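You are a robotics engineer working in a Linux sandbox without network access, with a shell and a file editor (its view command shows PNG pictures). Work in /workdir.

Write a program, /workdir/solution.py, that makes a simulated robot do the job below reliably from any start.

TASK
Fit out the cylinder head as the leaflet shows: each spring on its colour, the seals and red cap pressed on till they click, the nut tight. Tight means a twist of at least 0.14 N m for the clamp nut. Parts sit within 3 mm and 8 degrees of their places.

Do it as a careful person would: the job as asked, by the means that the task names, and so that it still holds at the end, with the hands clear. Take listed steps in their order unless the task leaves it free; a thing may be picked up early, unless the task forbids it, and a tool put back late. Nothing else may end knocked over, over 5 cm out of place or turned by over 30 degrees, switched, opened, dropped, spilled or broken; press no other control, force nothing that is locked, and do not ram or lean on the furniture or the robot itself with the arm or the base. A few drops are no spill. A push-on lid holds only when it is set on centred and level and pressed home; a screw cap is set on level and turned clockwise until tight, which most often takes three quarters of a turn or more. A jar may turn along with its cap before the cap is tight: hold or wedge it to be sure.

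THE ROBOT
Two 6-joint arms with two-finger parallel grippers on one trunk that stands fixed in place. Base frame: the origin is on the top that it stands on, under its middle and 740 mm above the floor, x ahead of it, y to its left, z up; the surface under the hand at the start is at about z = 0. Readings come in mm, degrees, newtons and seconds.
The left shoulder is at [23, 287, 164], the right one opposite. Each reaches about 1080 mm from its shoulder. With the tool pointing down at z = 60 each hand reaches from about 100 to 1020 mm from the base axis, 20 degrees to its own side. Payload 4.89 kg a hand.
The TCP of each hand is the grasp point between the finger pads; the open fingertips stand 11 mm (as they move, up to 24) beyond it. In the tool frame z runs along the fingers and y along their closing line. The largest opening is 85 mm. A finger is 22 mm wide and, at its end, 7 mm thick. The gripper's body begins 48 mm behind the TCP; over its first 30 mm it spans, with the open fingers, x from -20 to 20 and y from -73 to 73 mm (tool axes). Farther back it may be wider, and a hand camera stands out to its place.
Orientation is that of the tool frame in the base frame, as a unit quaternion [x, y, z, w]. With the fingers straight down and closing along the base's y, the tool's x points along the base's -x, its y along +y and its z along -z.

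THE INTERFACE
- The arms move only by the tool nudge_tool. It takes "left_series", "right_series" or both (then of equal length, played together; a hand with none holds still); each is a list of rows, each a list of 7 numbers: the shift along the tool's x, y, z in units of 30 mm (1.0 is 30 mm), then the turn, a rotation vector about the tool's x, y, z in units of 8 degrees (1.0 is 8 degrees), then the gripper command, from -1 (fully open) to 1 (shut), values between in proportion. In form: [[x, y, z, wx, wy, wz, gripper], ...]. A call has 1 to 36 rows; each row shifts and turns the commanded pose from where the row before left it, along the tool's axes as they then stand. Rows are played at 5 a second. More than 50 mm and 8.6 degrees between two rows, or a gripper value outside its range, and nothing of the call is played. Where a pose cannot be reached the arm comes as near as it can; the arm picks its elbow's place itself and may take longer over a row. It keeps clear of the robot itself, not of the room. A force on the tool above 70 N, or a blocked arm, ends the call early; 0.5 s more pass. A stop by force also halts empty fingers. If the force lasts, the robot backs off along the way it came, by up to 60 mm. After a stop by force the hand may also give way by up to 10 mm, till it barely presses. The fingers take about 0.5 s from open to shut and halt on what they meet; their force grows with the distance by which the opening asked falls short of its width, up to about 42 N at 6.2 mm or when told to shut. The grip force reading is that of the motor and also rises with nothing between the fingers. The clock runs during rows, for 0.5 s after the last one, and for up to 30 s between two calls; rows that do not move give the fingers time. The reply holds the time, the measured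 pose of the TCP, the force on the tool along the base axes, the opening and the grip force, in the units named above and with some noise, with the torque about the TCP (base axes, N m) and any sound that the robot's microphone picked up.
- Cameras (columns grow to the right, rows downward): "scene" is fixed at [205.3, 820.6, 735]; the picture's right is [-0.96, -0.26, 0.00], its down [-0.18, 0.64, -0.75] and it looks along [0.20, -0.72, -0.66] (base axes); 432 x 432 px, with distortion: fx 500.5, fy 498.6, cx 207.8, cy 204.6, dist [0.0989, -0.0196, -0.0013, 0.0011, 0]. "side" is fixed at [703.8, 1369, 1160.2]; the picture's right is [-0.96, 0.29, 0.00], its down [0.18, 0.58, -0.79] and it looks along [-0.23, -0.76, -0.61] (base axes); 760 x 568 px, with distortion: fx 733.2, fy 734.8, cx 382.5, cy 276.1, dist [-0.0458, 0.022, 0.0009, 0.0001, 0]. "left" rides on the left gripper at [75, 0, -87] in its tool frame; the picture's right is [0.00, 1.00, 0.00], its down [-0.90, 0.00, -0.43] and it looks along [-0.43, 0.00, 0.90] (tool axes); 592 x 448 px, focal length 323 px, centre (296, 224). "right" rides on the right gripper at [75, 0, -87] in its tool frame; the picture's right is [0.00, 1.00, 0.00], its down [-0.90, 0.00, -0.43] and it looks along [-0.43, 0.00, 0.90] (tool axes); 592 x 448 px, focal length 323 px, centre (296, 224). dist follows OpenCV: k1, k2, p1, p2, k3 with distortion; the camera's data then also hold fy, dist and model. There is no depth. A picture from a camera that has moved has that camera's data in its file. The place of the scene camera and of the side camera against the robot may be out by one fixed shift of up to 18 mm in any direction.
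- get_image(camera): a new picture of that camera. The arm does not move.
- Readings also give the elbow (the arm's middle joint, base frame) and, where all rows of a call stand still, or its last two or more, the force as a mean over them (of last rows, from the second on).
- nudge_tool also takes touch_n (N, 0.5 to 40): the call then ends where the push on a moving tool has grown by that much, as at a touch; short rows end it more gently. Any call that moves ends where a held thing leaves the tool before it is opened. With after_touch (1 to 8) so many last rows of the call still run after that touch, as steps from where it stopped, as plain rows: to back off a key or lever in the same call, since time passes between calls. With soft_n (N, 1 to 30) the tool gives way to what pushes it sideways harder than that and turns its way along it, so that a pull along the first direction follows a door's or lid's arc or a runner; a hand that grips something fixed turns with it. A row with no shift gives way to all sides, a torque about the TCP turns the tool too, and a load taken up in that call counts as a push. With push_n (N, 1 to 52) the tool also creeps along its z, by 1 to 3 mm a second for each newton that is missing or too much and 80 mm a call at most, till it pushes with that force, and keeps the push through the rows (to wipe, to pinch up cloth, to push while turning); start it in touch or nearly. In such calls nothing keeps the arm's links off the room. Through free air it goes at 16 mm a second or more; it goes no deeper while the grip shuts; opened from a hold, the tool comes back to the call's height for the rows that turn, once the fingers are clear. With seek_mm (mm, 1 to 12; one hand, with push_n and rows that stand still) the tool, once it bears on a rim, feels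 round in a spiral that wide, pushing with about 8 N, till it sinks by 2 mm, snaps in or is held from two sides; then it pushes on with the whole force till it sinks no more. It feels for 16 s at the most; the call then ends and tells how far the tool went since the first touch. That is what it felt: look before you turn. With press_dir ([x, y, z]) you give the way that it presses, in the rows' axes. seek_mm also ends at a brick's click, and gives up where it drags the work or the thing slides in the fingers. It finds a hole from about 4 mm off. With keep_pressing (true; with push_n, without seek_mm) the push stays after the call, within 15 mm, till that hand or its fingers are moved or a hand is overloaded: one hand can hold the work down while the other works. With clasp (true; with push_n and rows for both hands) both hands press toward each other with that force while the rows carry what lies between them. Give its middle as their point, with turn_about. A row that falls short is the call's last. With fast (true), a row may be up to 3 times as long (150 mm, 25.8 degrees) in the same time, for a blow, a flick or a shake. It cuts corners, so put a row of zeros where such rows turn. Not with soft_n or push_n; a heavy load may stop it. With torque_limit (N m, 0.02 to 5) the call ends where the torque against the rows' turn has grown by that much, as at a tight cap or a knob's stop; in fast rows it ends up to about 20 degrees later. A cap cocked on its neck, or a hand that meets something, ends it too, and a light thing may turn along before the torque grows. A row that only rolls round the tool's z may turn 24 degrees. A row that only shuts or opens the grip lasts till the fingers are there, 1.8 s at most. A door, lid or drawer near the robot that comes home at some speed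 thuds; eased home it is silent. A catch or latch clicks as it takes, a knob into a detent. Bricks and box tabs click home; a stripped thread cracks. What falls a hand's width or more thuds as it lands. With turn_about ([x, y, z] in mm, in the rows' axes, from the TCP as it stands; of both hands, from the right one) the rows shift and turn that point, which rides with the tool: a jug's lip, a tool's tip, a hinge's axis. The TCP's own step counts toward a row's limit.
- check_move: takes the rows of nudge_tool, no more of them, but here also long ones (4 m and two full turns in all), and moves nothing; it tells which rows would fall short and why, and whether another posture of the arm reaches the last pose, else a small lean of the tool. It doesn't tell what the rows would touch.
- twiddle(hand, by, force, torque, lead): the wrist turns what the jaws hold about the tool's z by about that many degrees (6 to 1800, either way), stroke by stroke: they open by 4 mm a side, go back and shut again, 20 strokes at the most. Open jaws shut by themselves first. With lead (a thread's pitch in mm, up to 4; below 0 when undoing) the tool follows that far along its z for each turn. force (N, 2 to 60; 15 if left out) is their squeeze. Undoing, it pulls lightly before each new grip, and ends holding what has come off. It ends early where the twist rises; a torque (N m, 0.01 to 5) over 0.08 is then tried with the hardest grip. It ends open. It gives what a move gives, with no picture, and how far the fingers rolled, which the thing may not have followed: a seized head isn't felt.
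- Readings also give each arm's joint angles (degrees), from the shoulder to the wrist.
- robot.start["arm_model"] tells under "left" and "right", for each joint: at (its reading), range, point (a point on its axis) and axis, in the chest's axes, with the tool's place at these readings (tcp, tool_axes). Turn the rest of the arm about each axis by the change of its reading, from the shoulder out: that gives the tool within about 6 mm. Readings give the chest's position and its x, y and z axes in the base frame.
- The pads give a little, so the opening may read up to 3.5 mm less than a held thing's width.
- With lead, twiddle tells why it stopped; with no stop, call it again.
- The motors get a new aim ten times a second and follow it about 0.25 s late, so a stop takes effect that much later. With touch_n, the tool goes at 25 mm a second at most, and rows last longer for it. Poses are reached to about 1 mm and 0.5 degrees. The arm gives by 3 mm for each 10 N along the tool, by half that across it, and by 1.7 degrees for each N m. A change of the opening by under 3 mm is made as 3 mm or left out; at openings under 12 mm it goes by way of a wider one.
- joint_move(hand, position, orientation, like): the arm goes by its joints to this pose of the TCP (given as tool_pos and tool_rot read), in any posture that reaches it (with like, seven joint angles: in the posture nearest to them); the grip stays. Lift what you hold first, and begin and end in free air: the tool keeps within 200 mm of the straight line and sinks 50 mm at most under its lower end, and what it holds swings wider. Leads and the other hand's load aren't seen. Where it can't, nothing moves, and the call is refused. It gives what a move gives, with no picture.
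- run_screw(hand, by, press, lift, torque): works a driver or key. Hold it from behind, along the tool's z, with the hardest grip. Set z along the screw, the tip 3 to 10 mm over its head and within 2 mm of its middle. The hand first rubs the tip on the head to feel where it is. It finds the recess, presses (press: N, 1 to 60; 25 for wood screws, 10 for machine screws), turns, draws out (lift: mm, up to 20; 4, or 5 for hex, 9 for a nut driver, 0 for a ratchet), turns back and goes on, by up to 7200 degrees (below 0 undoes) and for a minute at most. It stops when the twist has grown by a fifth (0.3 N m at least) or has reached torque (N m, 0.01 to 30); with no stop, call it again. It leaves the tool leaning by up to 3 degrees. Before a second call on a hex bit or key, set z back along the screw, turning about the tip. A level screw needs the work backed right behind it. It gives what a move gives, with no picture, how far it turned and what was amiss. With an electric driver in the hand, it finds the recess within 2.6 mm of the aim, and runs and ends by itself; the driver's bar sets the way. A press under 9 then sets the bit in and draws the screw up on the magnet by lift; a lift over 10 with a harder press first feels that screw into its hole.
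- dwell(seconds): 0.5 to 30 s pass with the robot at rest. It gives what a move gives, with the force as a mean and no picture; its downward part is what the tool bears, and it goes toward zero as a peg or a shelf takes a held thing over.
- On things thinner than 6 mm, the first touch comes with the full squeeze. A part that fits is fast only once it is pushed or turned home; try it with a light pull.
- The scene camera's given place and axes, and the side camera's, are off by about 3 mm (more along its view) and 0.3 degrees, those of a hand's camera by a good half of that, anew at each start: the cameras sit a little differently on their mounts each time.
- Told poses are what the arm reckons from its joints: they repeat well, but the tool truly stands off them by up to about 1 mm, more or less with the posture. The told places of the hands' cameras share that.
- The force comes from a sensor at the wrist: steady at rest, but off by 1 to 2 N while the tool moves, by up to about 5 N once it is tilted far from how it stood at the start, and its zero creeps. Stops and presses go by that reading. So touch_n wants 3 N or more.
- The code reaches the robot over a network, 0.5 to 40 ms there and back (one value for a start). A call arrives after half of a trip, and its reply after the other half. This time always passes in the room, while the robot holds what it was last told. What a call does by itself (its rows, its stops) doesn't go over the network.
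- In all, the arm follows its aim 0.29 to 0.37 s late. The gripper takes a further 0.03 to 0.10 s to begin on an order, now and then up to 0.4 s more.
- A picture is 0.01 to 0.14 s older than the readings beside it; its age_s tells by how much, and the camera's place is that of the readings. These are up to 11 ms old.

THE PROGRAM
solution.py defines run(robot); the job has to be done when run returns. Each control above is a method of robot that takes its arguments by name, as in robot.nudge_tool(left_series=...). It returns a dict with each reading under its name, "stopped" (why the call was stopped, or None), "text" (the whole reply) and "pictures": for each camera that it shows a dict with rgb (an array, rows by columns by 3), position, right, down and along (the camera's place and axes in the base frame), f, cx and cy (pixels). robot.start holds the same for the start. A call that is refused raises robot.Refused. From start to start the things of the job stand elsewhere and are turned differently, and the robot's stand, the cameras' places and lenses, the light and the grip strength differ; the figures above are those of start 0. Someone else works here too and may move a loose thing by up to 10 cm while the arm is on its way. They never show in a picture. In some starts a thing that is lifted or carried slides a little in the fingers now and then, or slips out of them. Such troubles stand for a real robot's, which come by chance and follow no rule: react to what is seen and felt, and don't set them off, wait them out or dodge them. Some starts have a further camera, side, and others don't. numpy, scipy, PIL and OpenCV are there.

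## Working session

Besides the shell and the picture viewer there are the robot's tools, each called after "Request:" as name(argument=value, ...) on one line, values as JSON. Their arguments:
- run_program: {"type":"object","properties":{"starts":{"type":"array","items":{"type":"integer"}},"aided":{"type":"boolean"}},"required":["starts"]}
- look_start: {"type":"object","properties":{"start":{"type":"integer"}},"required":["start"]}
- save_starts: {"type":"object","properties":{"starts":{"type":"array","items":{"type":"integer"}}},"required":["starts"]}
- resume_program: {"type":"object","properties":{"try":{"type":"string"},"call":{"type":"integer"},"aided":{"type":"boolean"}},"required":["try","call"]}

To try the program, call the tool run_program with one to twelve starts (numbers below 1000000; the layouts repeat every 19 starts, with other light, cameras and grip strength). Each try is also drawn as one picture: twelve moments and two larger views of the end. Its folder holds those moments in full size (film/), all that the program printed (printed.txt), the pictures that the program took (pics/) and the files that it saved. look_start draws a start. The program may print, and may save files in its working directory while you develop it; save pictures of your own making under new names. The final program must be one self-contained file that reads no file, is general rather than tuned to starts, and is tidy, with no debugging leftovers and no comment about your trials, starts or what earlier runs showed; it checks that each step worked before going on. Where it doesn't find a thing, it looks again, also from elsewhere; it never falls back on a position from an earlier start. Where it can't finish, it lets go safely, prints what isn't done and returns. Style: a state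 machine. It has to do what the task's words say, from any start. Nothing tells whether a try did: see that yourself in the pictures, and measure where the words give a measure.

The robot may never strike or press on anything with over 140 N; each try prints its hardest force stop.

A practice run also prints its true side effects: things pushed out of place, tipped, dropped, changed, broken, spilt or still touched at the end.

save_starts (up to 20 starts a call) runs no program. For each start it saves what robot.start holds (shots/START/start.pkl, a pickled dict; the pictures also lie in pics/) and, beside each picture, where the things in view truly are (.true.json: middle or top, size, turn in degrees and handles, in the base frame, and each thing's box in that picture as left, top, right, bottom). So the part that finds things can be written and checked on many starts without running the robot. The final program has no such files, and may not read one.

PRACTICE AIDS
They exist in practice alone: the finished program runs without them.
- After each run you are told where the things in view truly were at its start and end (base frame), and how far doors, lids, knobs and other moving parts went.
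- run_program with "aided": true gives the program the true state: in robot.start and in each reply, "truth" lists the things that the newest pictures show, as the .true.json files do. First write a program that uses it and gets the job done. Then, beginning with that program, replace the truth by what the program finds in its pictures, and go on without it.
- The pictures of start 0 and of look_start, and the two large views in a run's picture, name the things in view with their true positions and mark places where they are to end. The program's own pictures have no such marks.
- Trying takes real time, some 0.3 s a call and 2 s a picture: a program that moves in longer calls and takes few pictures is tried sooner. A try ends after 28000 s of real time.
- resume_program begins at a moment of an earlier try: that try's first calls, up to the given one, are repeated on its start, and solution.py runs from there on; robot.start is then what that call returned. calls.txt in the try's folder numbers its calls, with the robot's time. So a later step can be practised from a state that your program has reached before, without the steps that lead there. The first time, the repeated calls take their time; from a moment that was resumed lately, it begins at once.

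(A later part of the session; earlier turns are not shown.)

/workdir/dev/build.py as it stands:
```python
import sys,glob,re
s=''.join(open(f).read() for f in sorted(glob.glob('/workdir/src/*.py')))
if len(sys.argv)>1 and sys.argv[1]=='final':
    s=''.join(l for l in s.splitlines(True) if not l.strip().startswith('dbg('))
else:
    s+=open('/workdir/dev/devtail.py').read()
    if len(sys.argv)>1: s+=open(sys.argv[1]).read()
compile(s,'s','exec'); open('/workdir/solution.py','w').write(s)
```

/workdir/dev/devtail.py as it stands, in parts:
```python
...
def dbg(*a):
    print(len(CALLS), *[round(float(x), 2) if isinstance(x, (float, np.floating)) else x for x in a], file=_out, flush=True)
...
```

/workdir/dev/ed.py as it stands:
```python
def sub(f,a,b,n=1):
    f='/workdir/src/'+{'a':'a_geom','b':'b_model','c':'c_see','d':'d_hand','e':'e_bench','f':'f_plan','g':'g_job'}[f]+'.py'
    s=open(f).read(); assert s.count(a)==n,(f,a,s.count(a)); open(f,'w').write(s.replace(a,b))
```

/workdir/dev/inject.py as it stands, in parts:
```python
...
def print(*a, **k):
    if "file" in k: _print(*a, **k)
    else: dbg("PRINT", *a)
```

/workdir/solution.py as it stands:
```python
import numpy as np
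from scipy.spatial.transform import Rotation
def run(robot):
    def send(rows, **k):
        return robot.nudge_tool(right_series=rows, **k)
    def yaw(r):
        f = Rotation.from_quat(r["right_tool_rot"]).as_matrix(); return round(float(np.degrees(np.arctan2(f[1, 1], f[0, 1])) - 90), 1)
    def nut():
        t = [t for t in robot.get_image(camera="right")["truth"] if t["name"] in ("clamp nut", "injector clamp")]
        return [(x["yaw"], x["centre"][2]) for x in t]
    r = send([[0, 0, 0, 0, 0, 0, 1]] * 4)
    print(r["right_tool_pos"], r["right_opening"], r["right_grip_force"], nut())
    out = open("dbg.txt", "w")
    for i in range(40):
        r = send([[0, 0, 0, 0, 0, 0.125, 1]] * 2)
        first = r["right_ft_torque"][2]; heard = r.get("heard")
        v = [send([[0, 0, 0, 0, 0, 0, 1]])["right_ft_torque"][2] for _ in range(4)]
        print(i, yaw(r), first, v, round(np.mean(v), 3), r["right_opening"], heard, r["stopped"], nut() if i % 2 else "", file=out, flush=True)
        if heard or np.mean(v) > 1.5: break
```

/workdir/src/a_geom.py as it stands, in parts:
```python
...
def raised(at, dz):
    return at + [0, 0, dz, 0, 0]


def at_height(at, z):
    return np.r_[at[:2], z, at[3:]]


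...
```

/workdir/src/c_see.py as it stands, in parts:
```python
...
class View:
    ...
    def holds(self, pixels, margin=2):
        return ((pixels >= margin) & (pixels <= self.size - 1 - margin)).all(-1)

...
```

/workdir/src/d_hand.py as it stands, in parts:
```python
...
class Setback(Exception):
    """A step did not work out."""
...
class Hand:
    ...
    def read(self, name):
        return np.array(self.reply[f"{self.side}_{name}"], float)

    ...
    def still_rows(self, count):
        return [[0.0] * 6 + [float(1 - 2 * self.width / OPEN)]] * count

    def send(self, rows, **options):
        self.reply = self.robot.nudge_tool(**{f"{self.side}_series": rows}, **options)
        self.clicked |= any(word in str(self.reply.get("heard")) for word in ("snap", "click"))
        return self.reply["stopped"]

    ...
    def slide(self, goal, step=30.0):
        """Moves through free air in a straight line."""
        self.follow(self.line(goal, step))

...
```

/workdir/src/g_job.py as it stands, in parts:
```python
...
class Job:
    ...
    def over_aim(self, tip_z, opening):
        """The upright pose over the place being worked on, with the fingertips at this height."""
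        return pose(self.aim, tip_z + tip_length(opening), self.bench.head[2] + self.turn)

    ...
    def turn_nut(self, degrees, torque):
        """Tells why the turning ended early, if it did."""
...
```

```bash
cd /workdir; d=$(ls -d runs/037*); cat $d/dbg.txt | cut -c1-200
```

```text
0 -9.5 0.23 [0.2, 0.17, 0.12, 0.13] 0.155 16.7 None None 
1 -11.3 0.38 [0.28, 0.22, 0.22, 0.2] 0.23 17.3 None None [(-90.0, 115.0), (80.0, 127.0)]
2 -13.1 0.38 [0.32, 0.27, 0.22, 0.21] 0.255 17.3 None None 
3 -15.2 0.49 [0.4, 0.28, 0.27, 0.22] 0.293 17.3 None None [(-90.0, 115.0), (76.0, 127.0)]
4 -17.2 0.53 [0.39, 0.35, 0.32, 0.28] 0.335 17.3 None None 
5 -19.0 0.6 [0.46, 0.37, 0.34, 0.31] 0.37 17.3 None None [(-91.0, 115.0), (73.0, 127.0)]
6 -20.9 0.61 [0.45, 0.41, 0.36, 0.35] 0.392 17.7 None None 
7 -23.0 0.62 [0.55, 0.46, 0.4, 0.33] 0.435 17.7 None None [(-91.0, 115.0), (70.0, 127.0)]
8 -24.8 0.68 [0.57, 0.48, 0.44, 0.46] 0.487 17.7 None None 
9 -26.8 0.62 [0.47, 0.43, 0.37, 0.38] 0.412 18.0 None None [(-91.0, 115.0), (68.0, 127.0)]
10 -28.8 0.59 [0.54, 0.48, 0.38, 0.33] 0.432 18.0 None None 
11 -30.7 0.58 [0.47, 0.37, 0.45, 0.38] 0.418 18.0 None None [(-91.0, 115.0), (67.0, 127.0)]
12 -32.9 0.59 [0.44, 0.35, 0.36, 0.32] 0.368 18.4 None None 
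13 -35.0 0.52 [0.44, 0.37, 0.32, 0.36] 0.373 18.4 None None [(-91.0, 115.0), (66.0, 127.0)]
14 -37.1 0.51 [0.39, 0.39, 0.34, 0.31] 0.358 18.7 None None 
15 -39.2 0.51 [0.45, 0.4, 0.3, 0.33] 0.37 18.7 None None [(-91.0, 115.0), (66.0, 127.0)]
16 -41.5 0.48 [0.41, 0.39, 0.32, 0.34] 0.365 19.0 None None 
17 -43.0 0.47 [0.43, 0.38, 0.35, 0.28] 0.36 19.0 None None [(-91.0, 115.0), (65.0, 127.0)]
18 -45.1 0.43 [0.41, 0.3, 0.28, 0.27] 0.315 19.0 None None 
19 -47.2 0.4 [0.36, 0.29, 0.27, 0.28] 0.3 19.0 None None [(-91.0, 115.0), (65.0, 127.0)]
20 -49.3 0.38 [0.34, 0.27, 0.26, 0.24] 0.278 19.7 None None 
21 -51.4 0.33 [0.27, 0.28, 0.22, 0.22] 0.248 19.7 None None [(-91.0, 115.0), (64.0, 126.0)]
22 -53.5 0.29 [0.28, 0.19, 0.17, 0.13] 0.192 19.7 None None 
23 -55.7 0.24 [0.18, 0.21, 0.11, 0.09] 0.148 19.7 None None [(-91.0, 115.0), (64.0, 126.0)]
24 -57.6 0.21 [0.18, 0.17, 0.13, 0.15] 0.158 19.7 None None 
25 -59.6 0.17 [0.16, 0.1, 0.09, 0.12] 0.118 19.7 None None [(-91.0, 115.0), (64.0, 127.0)]
26 -61.8 0.14 [0.11, 0.08, 0.06, 0.09] 0.085 19.7 None None 
27 -63.8 0.13 [0.09, 0.09, 0.1, 0.02] 0.075 19.0 None None [(-91.0, 115.0), (64.0, 126.0)]
28 -65.9 0.08 [0.06, 0.01, 0.0, -0.04] 0.007 19.0 None None 
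29 -67.8 0.04 [-0.01, -0.01, -0.03, -0.05] -0.025 19.0 None None [(-91.0, 115.0), (65.0, 127.0)]
30 -70.0 -0.01 [-0.01, -0.02, -0.04, -0.05] -0.03 18.7 None None 
31 -72.1 -0.04 [-0.08, -0.07, -0.05, -0.09] -0.073 18.7 None None [(-91.0, 115.0), (65.0, 127.0)]
32 -74.0 -0.08 [-0.1, -0.1, -0.08, -0.1] -0.095 18.4 None None 
33 -76.1 -0.13 [-0.15, -0.13, -0.12, -0.13] -0.132 18.4 None None [(-91.0, 115.0), (66.0, 127.0)]
34 -78.2 -0.17 [-0.18, -0.18, -0.18, -0.18] -0.18 18.0 None None 
35 -80.4 -0.22 [-0.21, -0.21, -0.23, -0.22] -0.218 17.7 None None [(-91.0, 115.0), (67.0, 127.0)]
36 -82.1 -0.09 [-0.16, -0.11, -0.12, -0.13] -0.13 17.3 None None 
37 -83.2 0.44 [0.39, 0.32, 0.37, 0.32] 0.35 17.3 None None [(-91.0, 115.0), (67.0, 127.0)]
38 -85.1 0.6 [0.48, 0.39, 0.45, 0.36] 0.42 17.3 None None 
39 -87.0 0.63 [0.54, 0.57, 0.34, 0.31] 0.44 17.7 None None [(-91.0, 115.0), (66.0, 127.0)]
```

```bash
cd /workdir; grep -h "gripped" runs/03[23]_start*/dbg.txt | awk -F']' '{split($2,a," "); if (a[1]>10) print int(a[2])}' | sort -n | uniq -c | tr '\n' ';'; cd dev; python - <<'E'
from ed import sub
sub('g','''NUT_TORQUE, NUT_PITCH = 0.23, 1.5
''','''NUT_PITCH = 1.5
# Twists in N m. A turning nut resists far more than it holds at rest, hence the margin over the 0.14 asked for.
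BEARING_TWIST, LEAST_TWIST, AIMED_TWIST, UNDOING_TWIST = 0.23, 0.24, 0.35, 1.0
''')
sub('g','3 * NUT_TORQUE','UNDOING_TWIST')
sub('g','''    def tighten(self):
        step''','''    def run_down(self):
        """Turns the nut down the stud till it bears on the clamp."""
        step''')
sub('g','NUT.name: self.tighten}','NUT.name: self.run_down}')
sub('g','''            if "torque asked for" in self.turn_nut(720, NUT_TORQUE):
                hand.slide(raised(hand.at, 25), 8)
                return self.check_seat
        raise Setback("the nut does not come tight")
''','''            if "torque asked for" in self.turn_nut(720, BEARING_TWIST):
                return self.tighten
        raise Setback("the nut does not run down")

    def tighten(self):
        """Turns the nut on by small steps, and measures after each what twist it holds."""
        hand, twists = self.hand, [0.0]
        zero = hand.twist()
        hand.grip(0)
        while twists[-1] < AIMED_TWIST and len(twists) < 10:
            hand.slide(hand.at - (0, 0, 0, 2, 0))
            twists.append(hand.twist() - zero)
        dbg("twists", zero, np.array(twists), hand.read("opening"), hand.read("grip_force"), hand.at[3])
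        hand.grip(NUT.width + 12)
        hand.slide(raised(hand.at, 25), 8)
        if max(twists) < LEAST_TWIST:
            raise Setback("the nut does not come tight")
        return self.check_seat
''')
sub('d','''    def grip(self, width):
''','''    def twist(self):
        """The mean torque about the vertical while the hand rests."""
        torques = []
        for _ in range(4):
            self.send(self.still_rows(1))
            torques.append(self.read("ft_torque")[2])
        return np.mean(torques)

    def grip(self, width):
''')
E
cat > nutmeasure.py <<'E'

_init, _check = Job.__init__, Job.check_seat
def init(self, robot):
    _init(self, robot)
    self.steps = [self.steps[i] for i in (12, 13, 14)]
def nut_yaw(self):
    r = self.robot.get_image(camera=self.hand.side)
    return [t["yaw"] for t in r["truth"] if t["name"] in ("clamp nut", "injector clamp")]
def check_seat(self):
    if self.steps[0].kind is NUT:
        hand = self.hand
        self.robot.dwell(seconds=20)
        dbg("ODD before", nut_yaw(self))
        at = at_height(hand.at, self.over_aim(self.steps[0].home_z + 5, NUT.width)[2]) + (0, 0, 0, 3, 0)
        hand.slide(at)
        def torque():
            v = []
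            for _ in range(14):
                hand.send(hand.still_rows(1)); v.append(hand.read("ft_torque")[2])
            return round(float(np.mean(v)), 3), round(float(np.mean(v[7:])), 3)
        dbg("ODD zero", torque())
        hand.grip(0)
        for i in range(12):
            hand.send([[0, 0, 0, 0, 0, 0.06, 1]] + hand.still_rows(3))
            t = torque()
            dbg("ODD twist", hand.at[3], t, hand.read("opening"), nut_yaw(self))
        hand.grip(27)
    return _check(self)
Job.__init__, Job.check_seat = init, check_seat
E
cd ..; python dev/build.py dev/nutmeasure.py
```

```text
     18 26;      3 27;     16 33;     22 34;      4 35;     26 37;     10 38;     45 39;     33 40;     17 41;     20 42;     22 43;      6 44;     14 45;     44 46;     29 47;     19 48;     20 49;      2 50;
```

Request:
run_program(starts=[8,5,12], aided=true)

```text
start 8: the program ran to its end; ended at 709 s after 460 calls; force stops 0; side effects: none; picture: runs/038_start8/film.png
truly, at the start (base frame, mm): inlet spring middle [305.0, 416.0, 22.0], turned 169.0 degrees; valve retainer middle [185.0, -121.0, 6.0], turned 41.0 degrees; inlet spring middle [167.0, 222.0, 22.0], turned 70.0 degrees; valve retainer middle [462.0, 370.0, 6.0], turned 142.0 degrees; exhaust spring middle [403.0, 191.0, 22.0], turned -169.0 degrees; valve retainer middle [320.0, 177.0, 6.0], turned -165.0 degrees; exhaust spring middle [279.0, 270.0, 22.0], turned 175.0 degrees; valve retainer middle [387.0, 247.0, 6.0], turned 163.0 degrees; pencil injector middle [450.0, -140.0, 76.0], turned -90.0 degrees; injector clamp middle [546.0, -152.0, 5.0], turned -102.0 degrees; stem seal middle [442.0, -208.0, 8.0], turned -176.0 degrees; stem seal middle [315.0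, -113.0, 8.0], turned 120.0 degrees; stem seal middle [358.0, -302.0, 8.0], turned 103.0 degrees; stem seal middle [227.0, -304.0, 8.0], turned -13.0 degrees; clamp nut middle [261.0, -173.0, 7.0], turned 90.0 degrees; injector cap middle [448.0, -375.0, 9.0], turned -175.0 degrees
truly, at the end (base frame, mm): inlet spring middle [305.0, 416.0, 22.0], turned 169.0 degrees; valve retainer middle [185.0, -121.0, 6.0], turned 41.0 degrees; inlet spring middle [167.0, 222.0, 22.0], turned 70.0 degrees; valve retainer middle [462.0, 370.0, 6.0], turned 142.0 degrees; exhaust spring middle [403.0, 191.0, 22.0], turned -169.0 degrees; valve retainer middle [320.0, 177.0, 6.0], turned -165.0 degrees; exhaust spring middle [279.0, 270.0, 22.0], turned 175.0 degrees; valve retainer middle [387.0, 247.0, 6.0], turned 163.0 degrees; pencil injector middle [370.0, 49.0, 82.0], turned -108.0 degrees; injector clamp middle [340.0, 49.0, 115.0], turned -91.0 degrees; stem seal middle [442.0, -208.0, 8.0], turned -176.0 degrees; stem seal middle [315.0, -113.0, 8.0], turned 120.0 degrees; stem seal middle [358.0, -302.0, 8.0], turned 103.0 degrees; stem seal middle [227.0, -304.0, 8.0], turned -13.0 degrees; clamp nut middle [308.0, 50.0, 126.0], turned 65.0 degrees; injector cap middle [448.0, -375.0, 9.0], turned -175.0 degrees
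Setback: the fingers did not close on the clamp

start 5: the program ran to its end; ended at 667 s after 447 calls; force stops 0; side effects: none; picture: runs/038_start5/film.png
truly, at the start (base frame, mm): inlet spring middle [308.0, 405.0, 22.0], turned -31.0 degrees; valve retainer middle [182.0, 343.0, 6.0], turned -66.0 degrees; inlet spring middle [330.0, 106.0, 22.0], turned 74.0 degrees; valve retainer middle [451.0, -47.0, 6.0], turned 115.0 degrees; exhaust spring middle [289.0, 267.0, 22.0], turned 91.0 degrees; valve retainer middle [464.0, 41.0, 6.0], turned 66.0 degrees; exhaust spring middle [456.0, 191.0, 22.0], turned 64.0 degrees; valve retainer middle [435.0, 363.0, 6.0], turned -123.0 degrees; pencil injector middle [400.0, -240.0, 76.0], turned -90.0 degrees; injector clamp middle [173.0, 36.0, 5.0], turned 173.0 degrees; stem seal middle [219.0, 76.0, 8.0], turned 119.0 degrees; stem seal middle [171.0, -219.0, 8.0], turned -149.0 degrees; stem seal middle [110.0, -287.0, 8.0], turned -69.0 degrees; stem seal middle [191.0, -375.0, 8.0], turned 116.0 degrees; clamp nut middle [294.0, -318.0, 7.0], turned -100.0 degrees; injector cap middle [253.0, -292.0, 9.0], turned 18.0 degrees
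truly, at the end (base frame, mm): inlet spring middle [308.0, 405.0, 22.0], turned -31.0 degrees; valve retainer middle [182.0, 343.0, 6.0], turned -66.0 degrees; inlet spring middle [330.0, 106.0, 22.0], turned 74.0 degrees; valve retainer middle [451.0, -47.0, 6.0], turned 115.0 degrees; exhaust spring middle [289.0, 267.0, 22.0], turned 91.0 degrees; valve retainer middle [464.0, 41.0, 6.0], turned 66.0 degrees; exhaust spring middle [456.0, 191.0, 22.0], turned 64.0 degrees; valve retainer middle [435.0, 363.0, 6.0], turned -123.0 degrees; pencil injector middle [320.0, -51.0, 82.0], turned -99.0 degrees; injector clamp middle [289.0, -50.0, 115.0], turned -91.0 degrees; stem seal middle [219.0, 76.0, 8.0], turned 119.0 degrees; stem seal middle [171.0, -219.0, 8.0], turned -149.0 degrees; stem seal middle [110.0, -287.0, 8.0], turned -69.0 degrees; stem seal middle [191.0, -375.0, 8.0], turned 116.0 degrees; clamp nut middle [258.0, -50.0, 126.0], turned -117.0 degrees; injector cap middle [253.0, -292.0, 9.0], turned 18.0 degrees

start 12: the program ran to its end; ended at 684 s after 440 calls; force stops 0; side effects: none; picture: runs/038_start12/film.png
truly, at the start (base frame, mm): inlet spring middle [507.0, 145.0, 22.0], turned 30.0 degrees; valve retainer middle [280.0, 209.0, 6.0], turned -39.0 degrees; inlet spring middle [208.0, 202.0, 22.0], turned 7.0 degrees; valve retainer middle [159.0, 65.0, 6.0], turned 71.0 degrees; exhaust spring middle [404.0, 81.0, 22.0], turned 44.0 degrees; valve retainer middle [505.0, 8.0, 6.0], turned 115.0 degrees; exhaust spring middle [387.0, 421.0, 22.0], turned 132.0 degrees; valve retainer middle [243.0, 45.0, 6.0], turned 143.0 degrees; pencil injector middle [450.0, -290.0, 76.0], turned -90.0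 degrees; injector clamp middle [522.0, -292.0, 5.0], turned 38.0 degrees; stem seal middle [324.0, -218.0, 8.0], turned -170.0 degrees; stem seal middle [322.0, -455.0, 8.0], turned -159.0 degrees; stem seal middle [254.0, -338.0, 8.0], turned -92.0 degrees; stem seal middle [314.0, -371.0, 8.0], turned -121.0 degrees; clamp nut middle [215.0, -178.0, 7.0], turned -143.0 degrees; injector cap middle [221.0, -237.0, 9.0], turned 75.0 degrees
truly, at the end (base frame, mm): inlet spring middle [507.0, 145.0, 22.0], turned 30.0 degrees; valve retainer middle [280.0, 209.0, 6.0], turned -39.0 degrees; inlet spring middle [208.0, 202.0, 22.0], turned 7.0 degrees; valve retainer middle [159.0, 65.0, 6.0], turned 71.0 degrees; exhaust spring middle [404.0, 81.0, 22.0], turned 44.0 degrees; valve retainer middle [505.0, 8.0, 6.0], turned 115.0 degrees; exhaust spring middle [387.0, 421.0, 22.0], turned 132.0 degrees; valve retainer middle [243.0, 45.0, 6.0], turned 143.0 degrees; pencil injector middle [370.0, -101.0, 82.0], turned -97.0 degrees; injector clamp middle [340.0, -100.0, 115.0], turned -92.0 degrees; stem seal middle [324.0, -218.0, 8.0], turned -170.0 degrees; stem seal middle [322.0, -455.0, 8.0], turned -159.0 degrees; stem seal middle [254.0, -338.0, 8.0], turned -92.0 degrees; stem seal middle [314.0, -371.0, 8.0], turned -121.0 degrees; clamp nut middle [308.0, -100.0, 126.0], turned -179.0 degrees; injector cap middle [221.0, -237.0, 9.0], turned 75.0 degrees
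```

```bash
cd /workdir; for d in runs/038*; do echo $d; grep "twists\|ODD\|heard\|torque asked for [0-9]" $d/dbg.txt | cut -c1-200; done
```

```text
runs/038_start12
169 twiddled [308.1  -99.8  149.6   -9.98   0.01] the twist at the wrist rose to the torque asked for 8.0 25.9
219 twists -0.03 [0.   0.19 0.24 0.31 0.32 0.34 0.33 0.32 0.31 0.26] 18.5 40.2 -27.41
223 ODD before [-91.0, -168.0]
238 ODD zero (-0.021, -0.021)
255 ODD twist -25.18 (0.219, 0.204) 17.8 [-91.0, -169.0]
271 ODD twist -25.65 (0.267, 0.313) 17.5 [-91.0, -170.0]
287 ODD twist -25.65 (0.237, 0.236) 17.5 [-91.0, -171.0]
303 ODD twist -26.35 (0.276, 0.246) 17.5 [-91.0, -172.0]
319 ODD twist -26.93 (0.278, 0.26) 17.5 [-91.0, -173.0]
335 ODD twist -27.54 (0.287, 0.271) 17.5 [-91.0, -174.0]
351 ODD twist -28.02 (0.303, 0.287) 17.1 [-91.0, -175.0]
367 ODD twist -28.49 (0.288, 0.281) 17.1 [-91.0, -176.0]
383 ODD twist -28.96 (0.282, 0.257) 17.1 [-91.0, -177.0]
399 ODD twist -28.96 (0.25, 0.26) 17.1 [-91.0, -177.0]
415 ODD twist -29.8 (0.296, 0.273) 17.1 [-92.0, -178.0]
431 ODD twist -30.27 (0.281, 0.25) 17.1 [-92.0, -179.0]
runs/038_start5
172 twiddled [258.1  -50.3  149.8   -8.95  -0.35] the twist at the wrist rose to the torque asked for 1.0 26.0
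222 twists 0.01 [0.   0.09 0.21 0.26 0.28 0.3  0.33 0.34 0.33 0.31] 18.0 41.9 -26.35
226 ODD before [-91.0, -108.0]
241 ODD zero (0.021, 0.02)
258 ODD twist -24.01 (0.279, 0.249) 17.7 [-91.0, -109.0]
274 ODD twist -24.49 (0.311, 0.31) 17.7 [-91.0, -110.0]
290 ODD twist -24.96 (0.337, 0.326) 17.7 [-91.0, -111.0]
306 ODD twist -25.07 (0.293, 0.283) 17.2 [-91.0, -112.0]
322 ODD twist -25.54 (0.286, 0.279) 17.2 [-91.0, -113.0]
338 ODD twist -26.13 (0.304, 0.297) 17.2 [-91.0, -114.0]
354 ODD twist -26.82 (0.295, 0.274) 17.2 [-91.0, -114.0]
370 ODD twist -27.29 (0.281, 0.249) 17.2 [-91.0, -115.0]
386 ODD twist -27.88 (0.301, 0.3) 17.2 [-91.0, -115.0]
402 ODD twist -28.38 (0.299, 0.261) 17.2 [-91.0, -116.0]
418 ODD twist -28.49 (0.261, 0.247) 17.2 [-91.0, -116.0]
434 ODD twist -28.96 (0.287, 0.281) 17.2 [-91.0, -117.0]
runs/038_start8
192 twiddled [308.6   49.5  150.5   -8.38   0.11] the twist at the wrist rose to the torque asked for 0.0 25.8
237 twists 0.02 [0.   0.15 0.2  0.25 0.25 0.29 0.33 0.35 0.37] 17.7 52.0 -23.65
241 ODD before [-91.0, 70.0]
256 ODD zero (0.042, 0.043)
273 ODD twist -21.43 (0.226, 0.211) 17.3 [-91.0, 70.0]
289 ODD twist -22.01 (0.244, 0.23) 17.3 [-91.0, 69.0]
305 ODD twist -22.15 (0.223, 0.219) 17.3 [-91.0, 69.0]
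321 ODD twist -22.84 (0.242, 0.229) 17.3 [-91.0, 69.0]
337 ODD twist -23.18 (0.252, 0.236) 17.3 [-91.0, 68.0]
353 ODD twist -23.77 (0.267, 0.253) 17.3 [-91.0, 68.0]
369 ODD twist -24.37 (0.274, 0.264) 17.3 [-91.0, 67.0]
385 ODD twist -24.6 (0.251, 0.243) 17.3 [-91.0, 67.0]
401 ODD twist -25.18 (0.283, 0.276) 17.3 [-91.0, 66.0]
417 ODD twist -25.77 (0.296, 0.271) 17.3 [-91.0, 66.0]
433 ODD twist -25.77 (0.251, 0.253) 17.3 [-91.0, 66.0]
449 ODD twist -26.35 (0.284, 0.274) 17.3 [-91.0, 65.0]
```

```bash
cd /workdir; for d in runs/03[23]_start* runs/02[4-9]_start* runs/03[01]_start*; do echo -n "${d##*start}:"; grep -h "gripped" $d/dbg.txt | awk -F']' '{split($2,a," "); if (a[1]>10) s[n++]=a[2]} END {printf "%d ", s[1]}'; done; echo; cd dev; python - <<'E'
from ed import sub
sub('g','0.23, 0.24, 0.35, 1.0','0.23, 0.16, 0.35, 1.0')
E
cd ..; python dev/build.py dev/nutmeasure.py
```

```text
19:39 20:48 21:47 22:44 23:49 24:26 25:40 26:47 27:42 28:39 29:47 30:33 31:45 32:34 33:37 34:47 35:38 36:42 37:40 0:41 10:45 12:41 13:35 3:47 4:43 6:44 8:51 1:41 14:52 16:38 17:52 18:43 2:39 9:32 10:44 13:34 18:42 0:42 13:35 18:43 3:47 0:41 3:47 4:44 6:44 7:37 12:40 3:47 4:44 8:51 1:40 11:39 15:40 5:42 8:51 11:38 15:40 16:38 2:39 5:42 
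```

Request:
run_program(starts=[24,30], aided=true)

```text
start 24: the program ran to its end; ended at 718 s after 466 calls; force stops 0; side effects: none; picture: runs/039_start24/film.png
truly, at the start (base frame, mm): inlet spring middle [308.0, 405.0, 22.0], turned -31.0 degrees; valve retainer middle [182.0, 343.0, 6.0], turned -66.0 degrees; inlet spring middle [330.0, 106.0, 22.0], turned 74.0 degrees; valve retainer middle [451.0, -47.0, 6.0], turned 115.0 degrees; exhaust spring middle [289.0, 267.0, 22.0], turned 91.0 degrees; valve retainer middle [464.0, 41.0, 6.0], turned 66.0 degrees; exhaust spring middle [456.0, 191.0, 22.0], turned 64.0 degrees; valve retainer middle [435.0, 363.0, 6.0], turned -123.0 degrees; pencil injector middle [400.0, -240.0, 76.0], turned -90.0 degrees; injector clamp middle [173.0, 36.0, 5.0], turned 173.0 degrees; stem seal middle [219.0, 76.0, 8.0], turned 119.0 degrees; stem seal middle [171.0, -219.0, 8.0], turned -149.0 degrees; stem seal middle [110.0, -287.0, 8.0], turned -69.0 degrees; stem seal middle [191.0, -375.0, 8.0], turned 116.0 degrees; clamp nut middle [294.0, -318.0, 7.0], turned -100.0 degrees; injector cap middle [253.0, -292.0, 9.0], turned 18.0 degrees
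truly, at the end (base frame, mm): inlet spring middle [308.0, 405.0, 22.0], turned -31.0 degrees; valve retainer middle [182.0, 343.0, 6.0], turned -66.0 degrees; inlet spring middle [330.0, 106.0, 22.0], turned 74.0 degrees; valve retainer middle [451.0, -47.0, 6.0], turned 115.0 degrees; exhaust spring middle [289.0, 267.0, 22.0], turned 91.0 degrees; valve retainer middle [464.0, 41.0, 6.0], turned 66.0 degrees; exhaust spring middle [456.0, 191.0, 22.0], turned 64.0 degrees; valve retainer middle [435.0, 363.0, 6.0], turned -123.0 degrees; pencil injector middle [320.0, -51.0, 82.0], turned -96.0 degrees; injector clamp middle [290.0, -51.0, 115.0], turned -91.0 degrees; stem seal middle [219.0, 76.0, 8.0], turned 119.0 degrees; stem seal middle [171.0, -219.0, 8.0], turned -149.0 degrees; stem seal middle [110.0, -287.0, 8.0], turned -69.0 degrees; stem seal middle [191.0, -375.0, 8.0], turned 116.0 degrees; clamp nut middle [258.0, -50.0, 127.0], turned -106.0 degrees; injector cap middle [253.0, -292.0, 9.0], turned 18.0 degrees

start 30: the program ran to its end; ended at 743 s after 500 calls; force stops 0; side effects: none; picture: runs/039_start30/film.png
truly, at the start (base frame, mm): inlet spring middle [352.0, 171.0, 22.0], turned 146.0 degrees; valve retainer middle [419.0, 427.0, 6.0], turned 163.0 degrees; inlet spring middle [204.0, 237.0, 22.0], turned 171.0 degrees; valve retainer middle [341.0, 339.0, 6.0], turned 38.0 degrees; exhaust spring middle [238.0, 472.0, 22.0], turned -34.0 degrees; valve retainer middle [316.0, 246.0, 6.0], turned -54.0 degrees; exhaust spring middle [363.0, 486.0, 22.0], turned 77.0 degrees; valve retainer middle [424.0, 262.0, 6.0], turned -168.0 degrees; pencil injector middle [450.0, -190.0, 76.0], turned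 -90.0 degrees; injector clamp middle [322.0, -119.0, 5.0], turned 91.0 degrees; stem seal middle [237.0, -332.0, 8.0], turned 144.0 degrees; stem seal middle [350.0, -214.0, 8.0], turned -74.0 degrees; stem seal middle [196.0, -102.0, 8.0], turned -75.0 degrees; clamp nut middle [545.0, -234.0, 7.0], turned 19.0 degrees; injector cap middle [229.0, -415.0, 9.0], turned -70.0 degrees; leaflet middle [609.0, 130.0, 133.0], turned -99.0 degrees
truly, at the end (base frame, mm): inlet spring middle [352.0, 171.0, 22.0], turned 146.0 degrees; valve retainer middle [419.0, 427.0, 6.0], turned 163.0 degrees; inlet spring middle [204.0, 237.0, 22.0], turned 171.0 degrees; valve retainer middle [341.0, 339.0, 6.0], turned 38.0 degrees; exhaust spring middle [238.0, 472.0, 22.0], turned -34.0 degrees; valve retainer middle [316.0, 246.0, 6.0], turned -54.0 degrees; exhaust spring middle [363.0, 486.0, 22.0], turned 77.0 degrees; valve retainer middle [424.0, 262.0, 6.0], turned -168.0 degrees; pencil injector middle [370.0, -1.0, 82.0], turned -106.0 degrees; injector clamp middle [339.0, -1.0, 115.0], turned -90.0 degrees; stem seal middle [237.0, -332.0, 8.0], turned 144.0 degrees; stem seal middle [350.0, -214.0, 8.0], turned -74.0 degrees; stem seal middle [196.0, -102.0, 8.0], turned -75.0 degrees; stem seal middle [444.0, -130.0, 8.0], turned 172.0 degrees; clamp nut middle [308.0, 0.0, 127.0], turned 12.0 degrees; injector cap middle [229.0, -415.0, 9.0], turned -70.0 degrees
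Setback: the fingers did not close on the nut
```

```bash
cd /workdir; for d in runs/039*; do echo $d; grep "twists\|ODD\|heard\|twiddled" $d/dbg.txt | cut -c1-200; done
```

```text
runs/039_start24
184 twiddled [257.9  -49.6  154.6   -0.     0.46] None 720.0 26.5
186 twiddled [257.8  -50.   152.2   -0.12   0.69] None 720.0 26.5
188 twiddled [257.7  -50.   148.8    0.12   0.23] None 720.0 26.5
190 twiddled [258.   -50.1  150.7  -10.1   -0.25] the twist at the wrist rose to the torque asked for 0.0 26.5
240 twists -0.01 [0.   0.13 0.22 0.21 0.21 0.21 0.21 0.21 0.18 0.17] 18.9 27.0 -27.41
244 ODD before [-91.0, -104.0]
259 ODD zero (-0.008, -0.009)
276 ODD twist -25.07 (0.149, 0.136) 18.4 [-91.0, -104.0]
292 ODD twist -25.88 (0.15, 0.136) 18.4 [-91.0, -104.0]
308 ODD twist -26.13 (0.139, 0.131) 18.4 [-91.0, -104.0]
324 ODD twist -26.49 (0.149, 0.143) 18.9 [-91.0, -105.0]
340 ODD twist -27.18 (0.159, 0.143) 18.9 [-91.0, -105.0]
356 ODD twist -27.54 (0.152, 0.143) 18.9 [-91.0, -105.0]
372 ODD twist -28.02 (0.17, 0.147) 18.9 [-91.0, -105.0]
388 ODD twist -28.71 (0.153, 0.137) 18.9 [-91.0, -105.0]
404 ODD twist -28.96 (0.158, 0.141) 18.9 [-91.0, -106.0]
420 ODD twist -29.55 (0.172, 0.181) 18.9 [-91.0, -106.0]
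436 ODD twist -30.02 (0.156, 0.13) 18.9 [-91.0, -106.0]
452 ODD twist -30.49 (0.166, 0.176) 18.9 [-91.0, -106.0]
runs/039_start30
218 twiddled [308.2   -0.6  155.1   -0.35   0.92] None 720.0 26.0
220 twiddled [308.1   -0.8  151.    -0.46   0.34] None 720.0 26.0
222 twiddled [307.7   -1.   149.7   -0.12  -0.34] None 720.0 26.0
224 twiddled [307.9   -0.7  150.2  -13.33  -0.14] the twist at the wrist rose to the torque asked for 9.0 26.5
274 twists 0.0 [0.   0.25 0.24 0.26 0.27 0.25 0.22 0.23 0.2  0.22] 18.9 34.0 -30.74
278 ODD before [-90.0, 14.0]
293 ODD zero (0.009, 0.01)
310 ODD twist -28.38 (0.187, 0.177) 18.9 [-90.0, 14.0]
326 ODD twist -29.18 (0.183, 0.167) 18.9 [-90.0, 14.0]
342 ODD twist -29.43 (0.181, 0.177) 18.9 [-90.0, 13.0]
358 ODD twist -30.02 (0.192, 0.173) 18.9 [-90.0, 13.0]
374 ODD twist -30.27 (0.179, 0.167) 18.9 [-90.0, 13.0]
390 ODD twist -30.96 (0.187, 0.176) 18.9 [-90.0, 13.0]
406 ODD twist -31.21 (0.179, 0.164) 18.9 [-90.0, 12.0]
422 ODD twist -31.91 (0.188, 0.18) 18.9 [-90.0, 12.0]
438 ODD twist -32.16 (0.179, 0.176) 18.9 [-90.0, 12.0]
454 ODD twist -32.88 (0.181, 0.164) 18.9 [-90.0, 12.0]
470 ODD twist -33.1 (0.179, 0.181) 18.9 [-90.0, 12.0]
486 ODD twist -33.83 (0.177, 0.16) 18.9 [-90.0, 12.0]
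```

```bash
cd /workdir; cat > solution.py <<'E'
import numpy as np
from scipy.spatial.transform import Rotation
def run(robot):
    out = open("dbg.txt", "w")
    def send(rows, **k):
        return robot.nudge_tool(right_series=rows, **k)
    def yaw(r):
        f = Rotation.from_quat(r["right_tool_rot"]).as_matrix(); return round(float(np.degrees(np.arctan2(f[1, 1], f[0, 1])) - 90), 1)
    def nut():
        t = [t for t in robot.get_image(camera="right")["truth"] if t["name"] in ("clamp nut", "injector clamp")]
        return [x["yaw"] for x in t]
    OP = 1 - 2 * 27 / 85
    print(nut(), file=out)
    for i in range(6):
        r = send([[0, 0, 0, 0, 0, 0, 1]] * 3); o = r["right_opening"]; y0 = yaw(r)
        r = send([[0, 0, 0, 0, 0, 0.5, 1]] * 3)
        first = r["right_ft_torque"][2]
        v = [send([[0, 0, 0, 0, 0, 0, 1]])["right_ft_torque"][2] for _ in range(4)]
        y1 = yaw(r); o1 = r["right_opening"]
        send([[0, 0, 0, 0, 0, 0, OP]] * 3)
        r = send([[0, 0, 0, 0, 0, -0.42, OP]] * 3)
        print("stroke", i, y0, y1, o, o1, first, v, round(np.mean(v), 3), r.get("heard"), nut(), file=out, flush=True)
    for tq in (0.3, 0.3, 0.4, 0.4):
        r = robot.twiddle(hand="right", by=60, force=60, torque=tq, lead=1.5)
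        print("twiddle", tq, yaw(r), r["stopped"], r.get("fingers rolled"), r.get("heard"), nut(), file=out, flush=True)
E
```

```text
(no output)
```

Request:
resume_program(try="039_start24", call=190, aided=true)

```text
start 24: the program ran to its end; ended at 559 s after 63 calls; force stops 0; side effects: none; picture: runs/040_start24/film.png
truly, at the start (base frame, mm): inlet spring middle [308.0, 405.0, 22.0], turned -31.0 degrees; valve retainer middle [182.0, 343.0, 6.0], turned -66.0 degrees; inlet spring middle [330.0, 106.0, 22.0], turned 74.0 degrees; valve retainer middle [451.0, -47.0, 6.0], turned 115.0 degrees; exhaust spring middle [289.0, 267.0, 22.0], turned 91.0 degrees; valve retainer middle [464.0, 41.0, 6.0], turned 66.0 degrees; exhaust spring middle [456.0, 191.0, 22.0], turned 64.0 degrees; valve retainer middle [435.0, 363.0, 6.0], turned -123.0 degrees; pencil injector middle [400.0, -240.0, 76.0], turned -90.0 degrees; injector clamp middle [173.0, 36.0, 5.0], turned 173.0 degrees; stem seal middle [219.0, 76.0, 8.0], turned 119.0 degrees; stem seal middle [171.0, -219.0, 8.0], turned -149.0 degrees; stem seal middle [110.0, -287.0, 8.0], turned -69.0 degrees; stem seal middle [191.0, -375.0, 8.0], turned 116.0 degrees; clamp nut middle [294.0, -318.0, 7.0], turned -100.0 degrees; injector cap middle [253.0, -292.0, 9.0], turned 18.0 degrees
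truly, at the end (base frame, mm): inlet spring middle [308.0, 405.0, 22.0], turned -31.0 degrees; valve retainer middle [182.0, 343.0, 6.0], turned -66.0 degrees; inlet spring middle [330.0, 106.0, 22.0], turned 74.0 degrees; valve retainer middle [451.0, -47.0, 6.0], turned 115.0 degrees; exhaust spring middle [289.0, 267.0, 22.0], turned 91.0 degrees; valve retainer middle [464.0, 41.0, 6.0], turned 66.0 degrees; exhaust spring middle [456.0, 191.0, 22.0], turned 64.0 degrees; valve retainer middle [435.0, 363.0, 6.0], turned -123.0 degrees; pencil injector middle [319.0, -50.0, 82.0], turned -95.0 degrees; injector clamp middle [290.0, -50.0, 115.0], turned -90.0 degrees; stem seal middle [219.0, 76.0, 8.0], turned 119.0 degrees; stem seal middle [171.0, -219.0, 8.0], turned -149.0 degrees; stem seal middle [110.0, -287.0, 8.0], turned -69.0 degrees; stem seal middle [191.0, -375.0, 8.0], turned 116.0 degrees; clamp nut middle [258.0, -50.0, 127.0], turned -104.0 degrees; injector cap middle [253.0, -292.0, 9.0], turned 18.0 degrees
```

```bash
cd /workdir; cat runs/040*/dbg.txt | cut -c1-220
```

```text
[-90.0, -101.0]
stroke 0 -10.1 -21.3 17.2 18.4 0.29 [0.2, 0.21, 0.18, 0.12] 0.178 None [-90.0, -102.0]
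stroke 1 -11.8 -23.3 16.8 18.4 0.3 [0.2, 0.16, 0.17, 0.13] 0.165 None [-90.0, -102.0]
stroke 2 -13.7 -25.4 17.2 18.9 0.3 [0.18, 0.17, 0.16, 0.15] 0.165 None [-90.0, -102.0]
stroke 3 -15.5 -27.4 17.7 18.9 0.26 [0.16, 0.14, 0.15, 0.13] 0.145 None [-90.0, -103.0]
stroke 4 -17.5 -29.1 17.7 19.1 0.25 [0.15, 0.14, 0.13, 0.14] 0.14 None [-90.0, -103.0]
stroke 5 -19.2 -31.0 17.9 19.1 0.26 [0.18, 0.16, 0.14, 0.09] 0.142 None [-90.0, -103.0]
twiddle 0.3 -63.9 None 60.0 None [-90.0, -103.0]
twiddle 0.3 -76.5 the twist at the wrist rose to the torque asked for 7.0 None [-90.0, -103.0]
twiddle 0.4 -74.5 None 60.0 None [-90.0, -104.0]
twiddle 0.4 -73.0 None 60.0 None [-90.0, -104.0]
```

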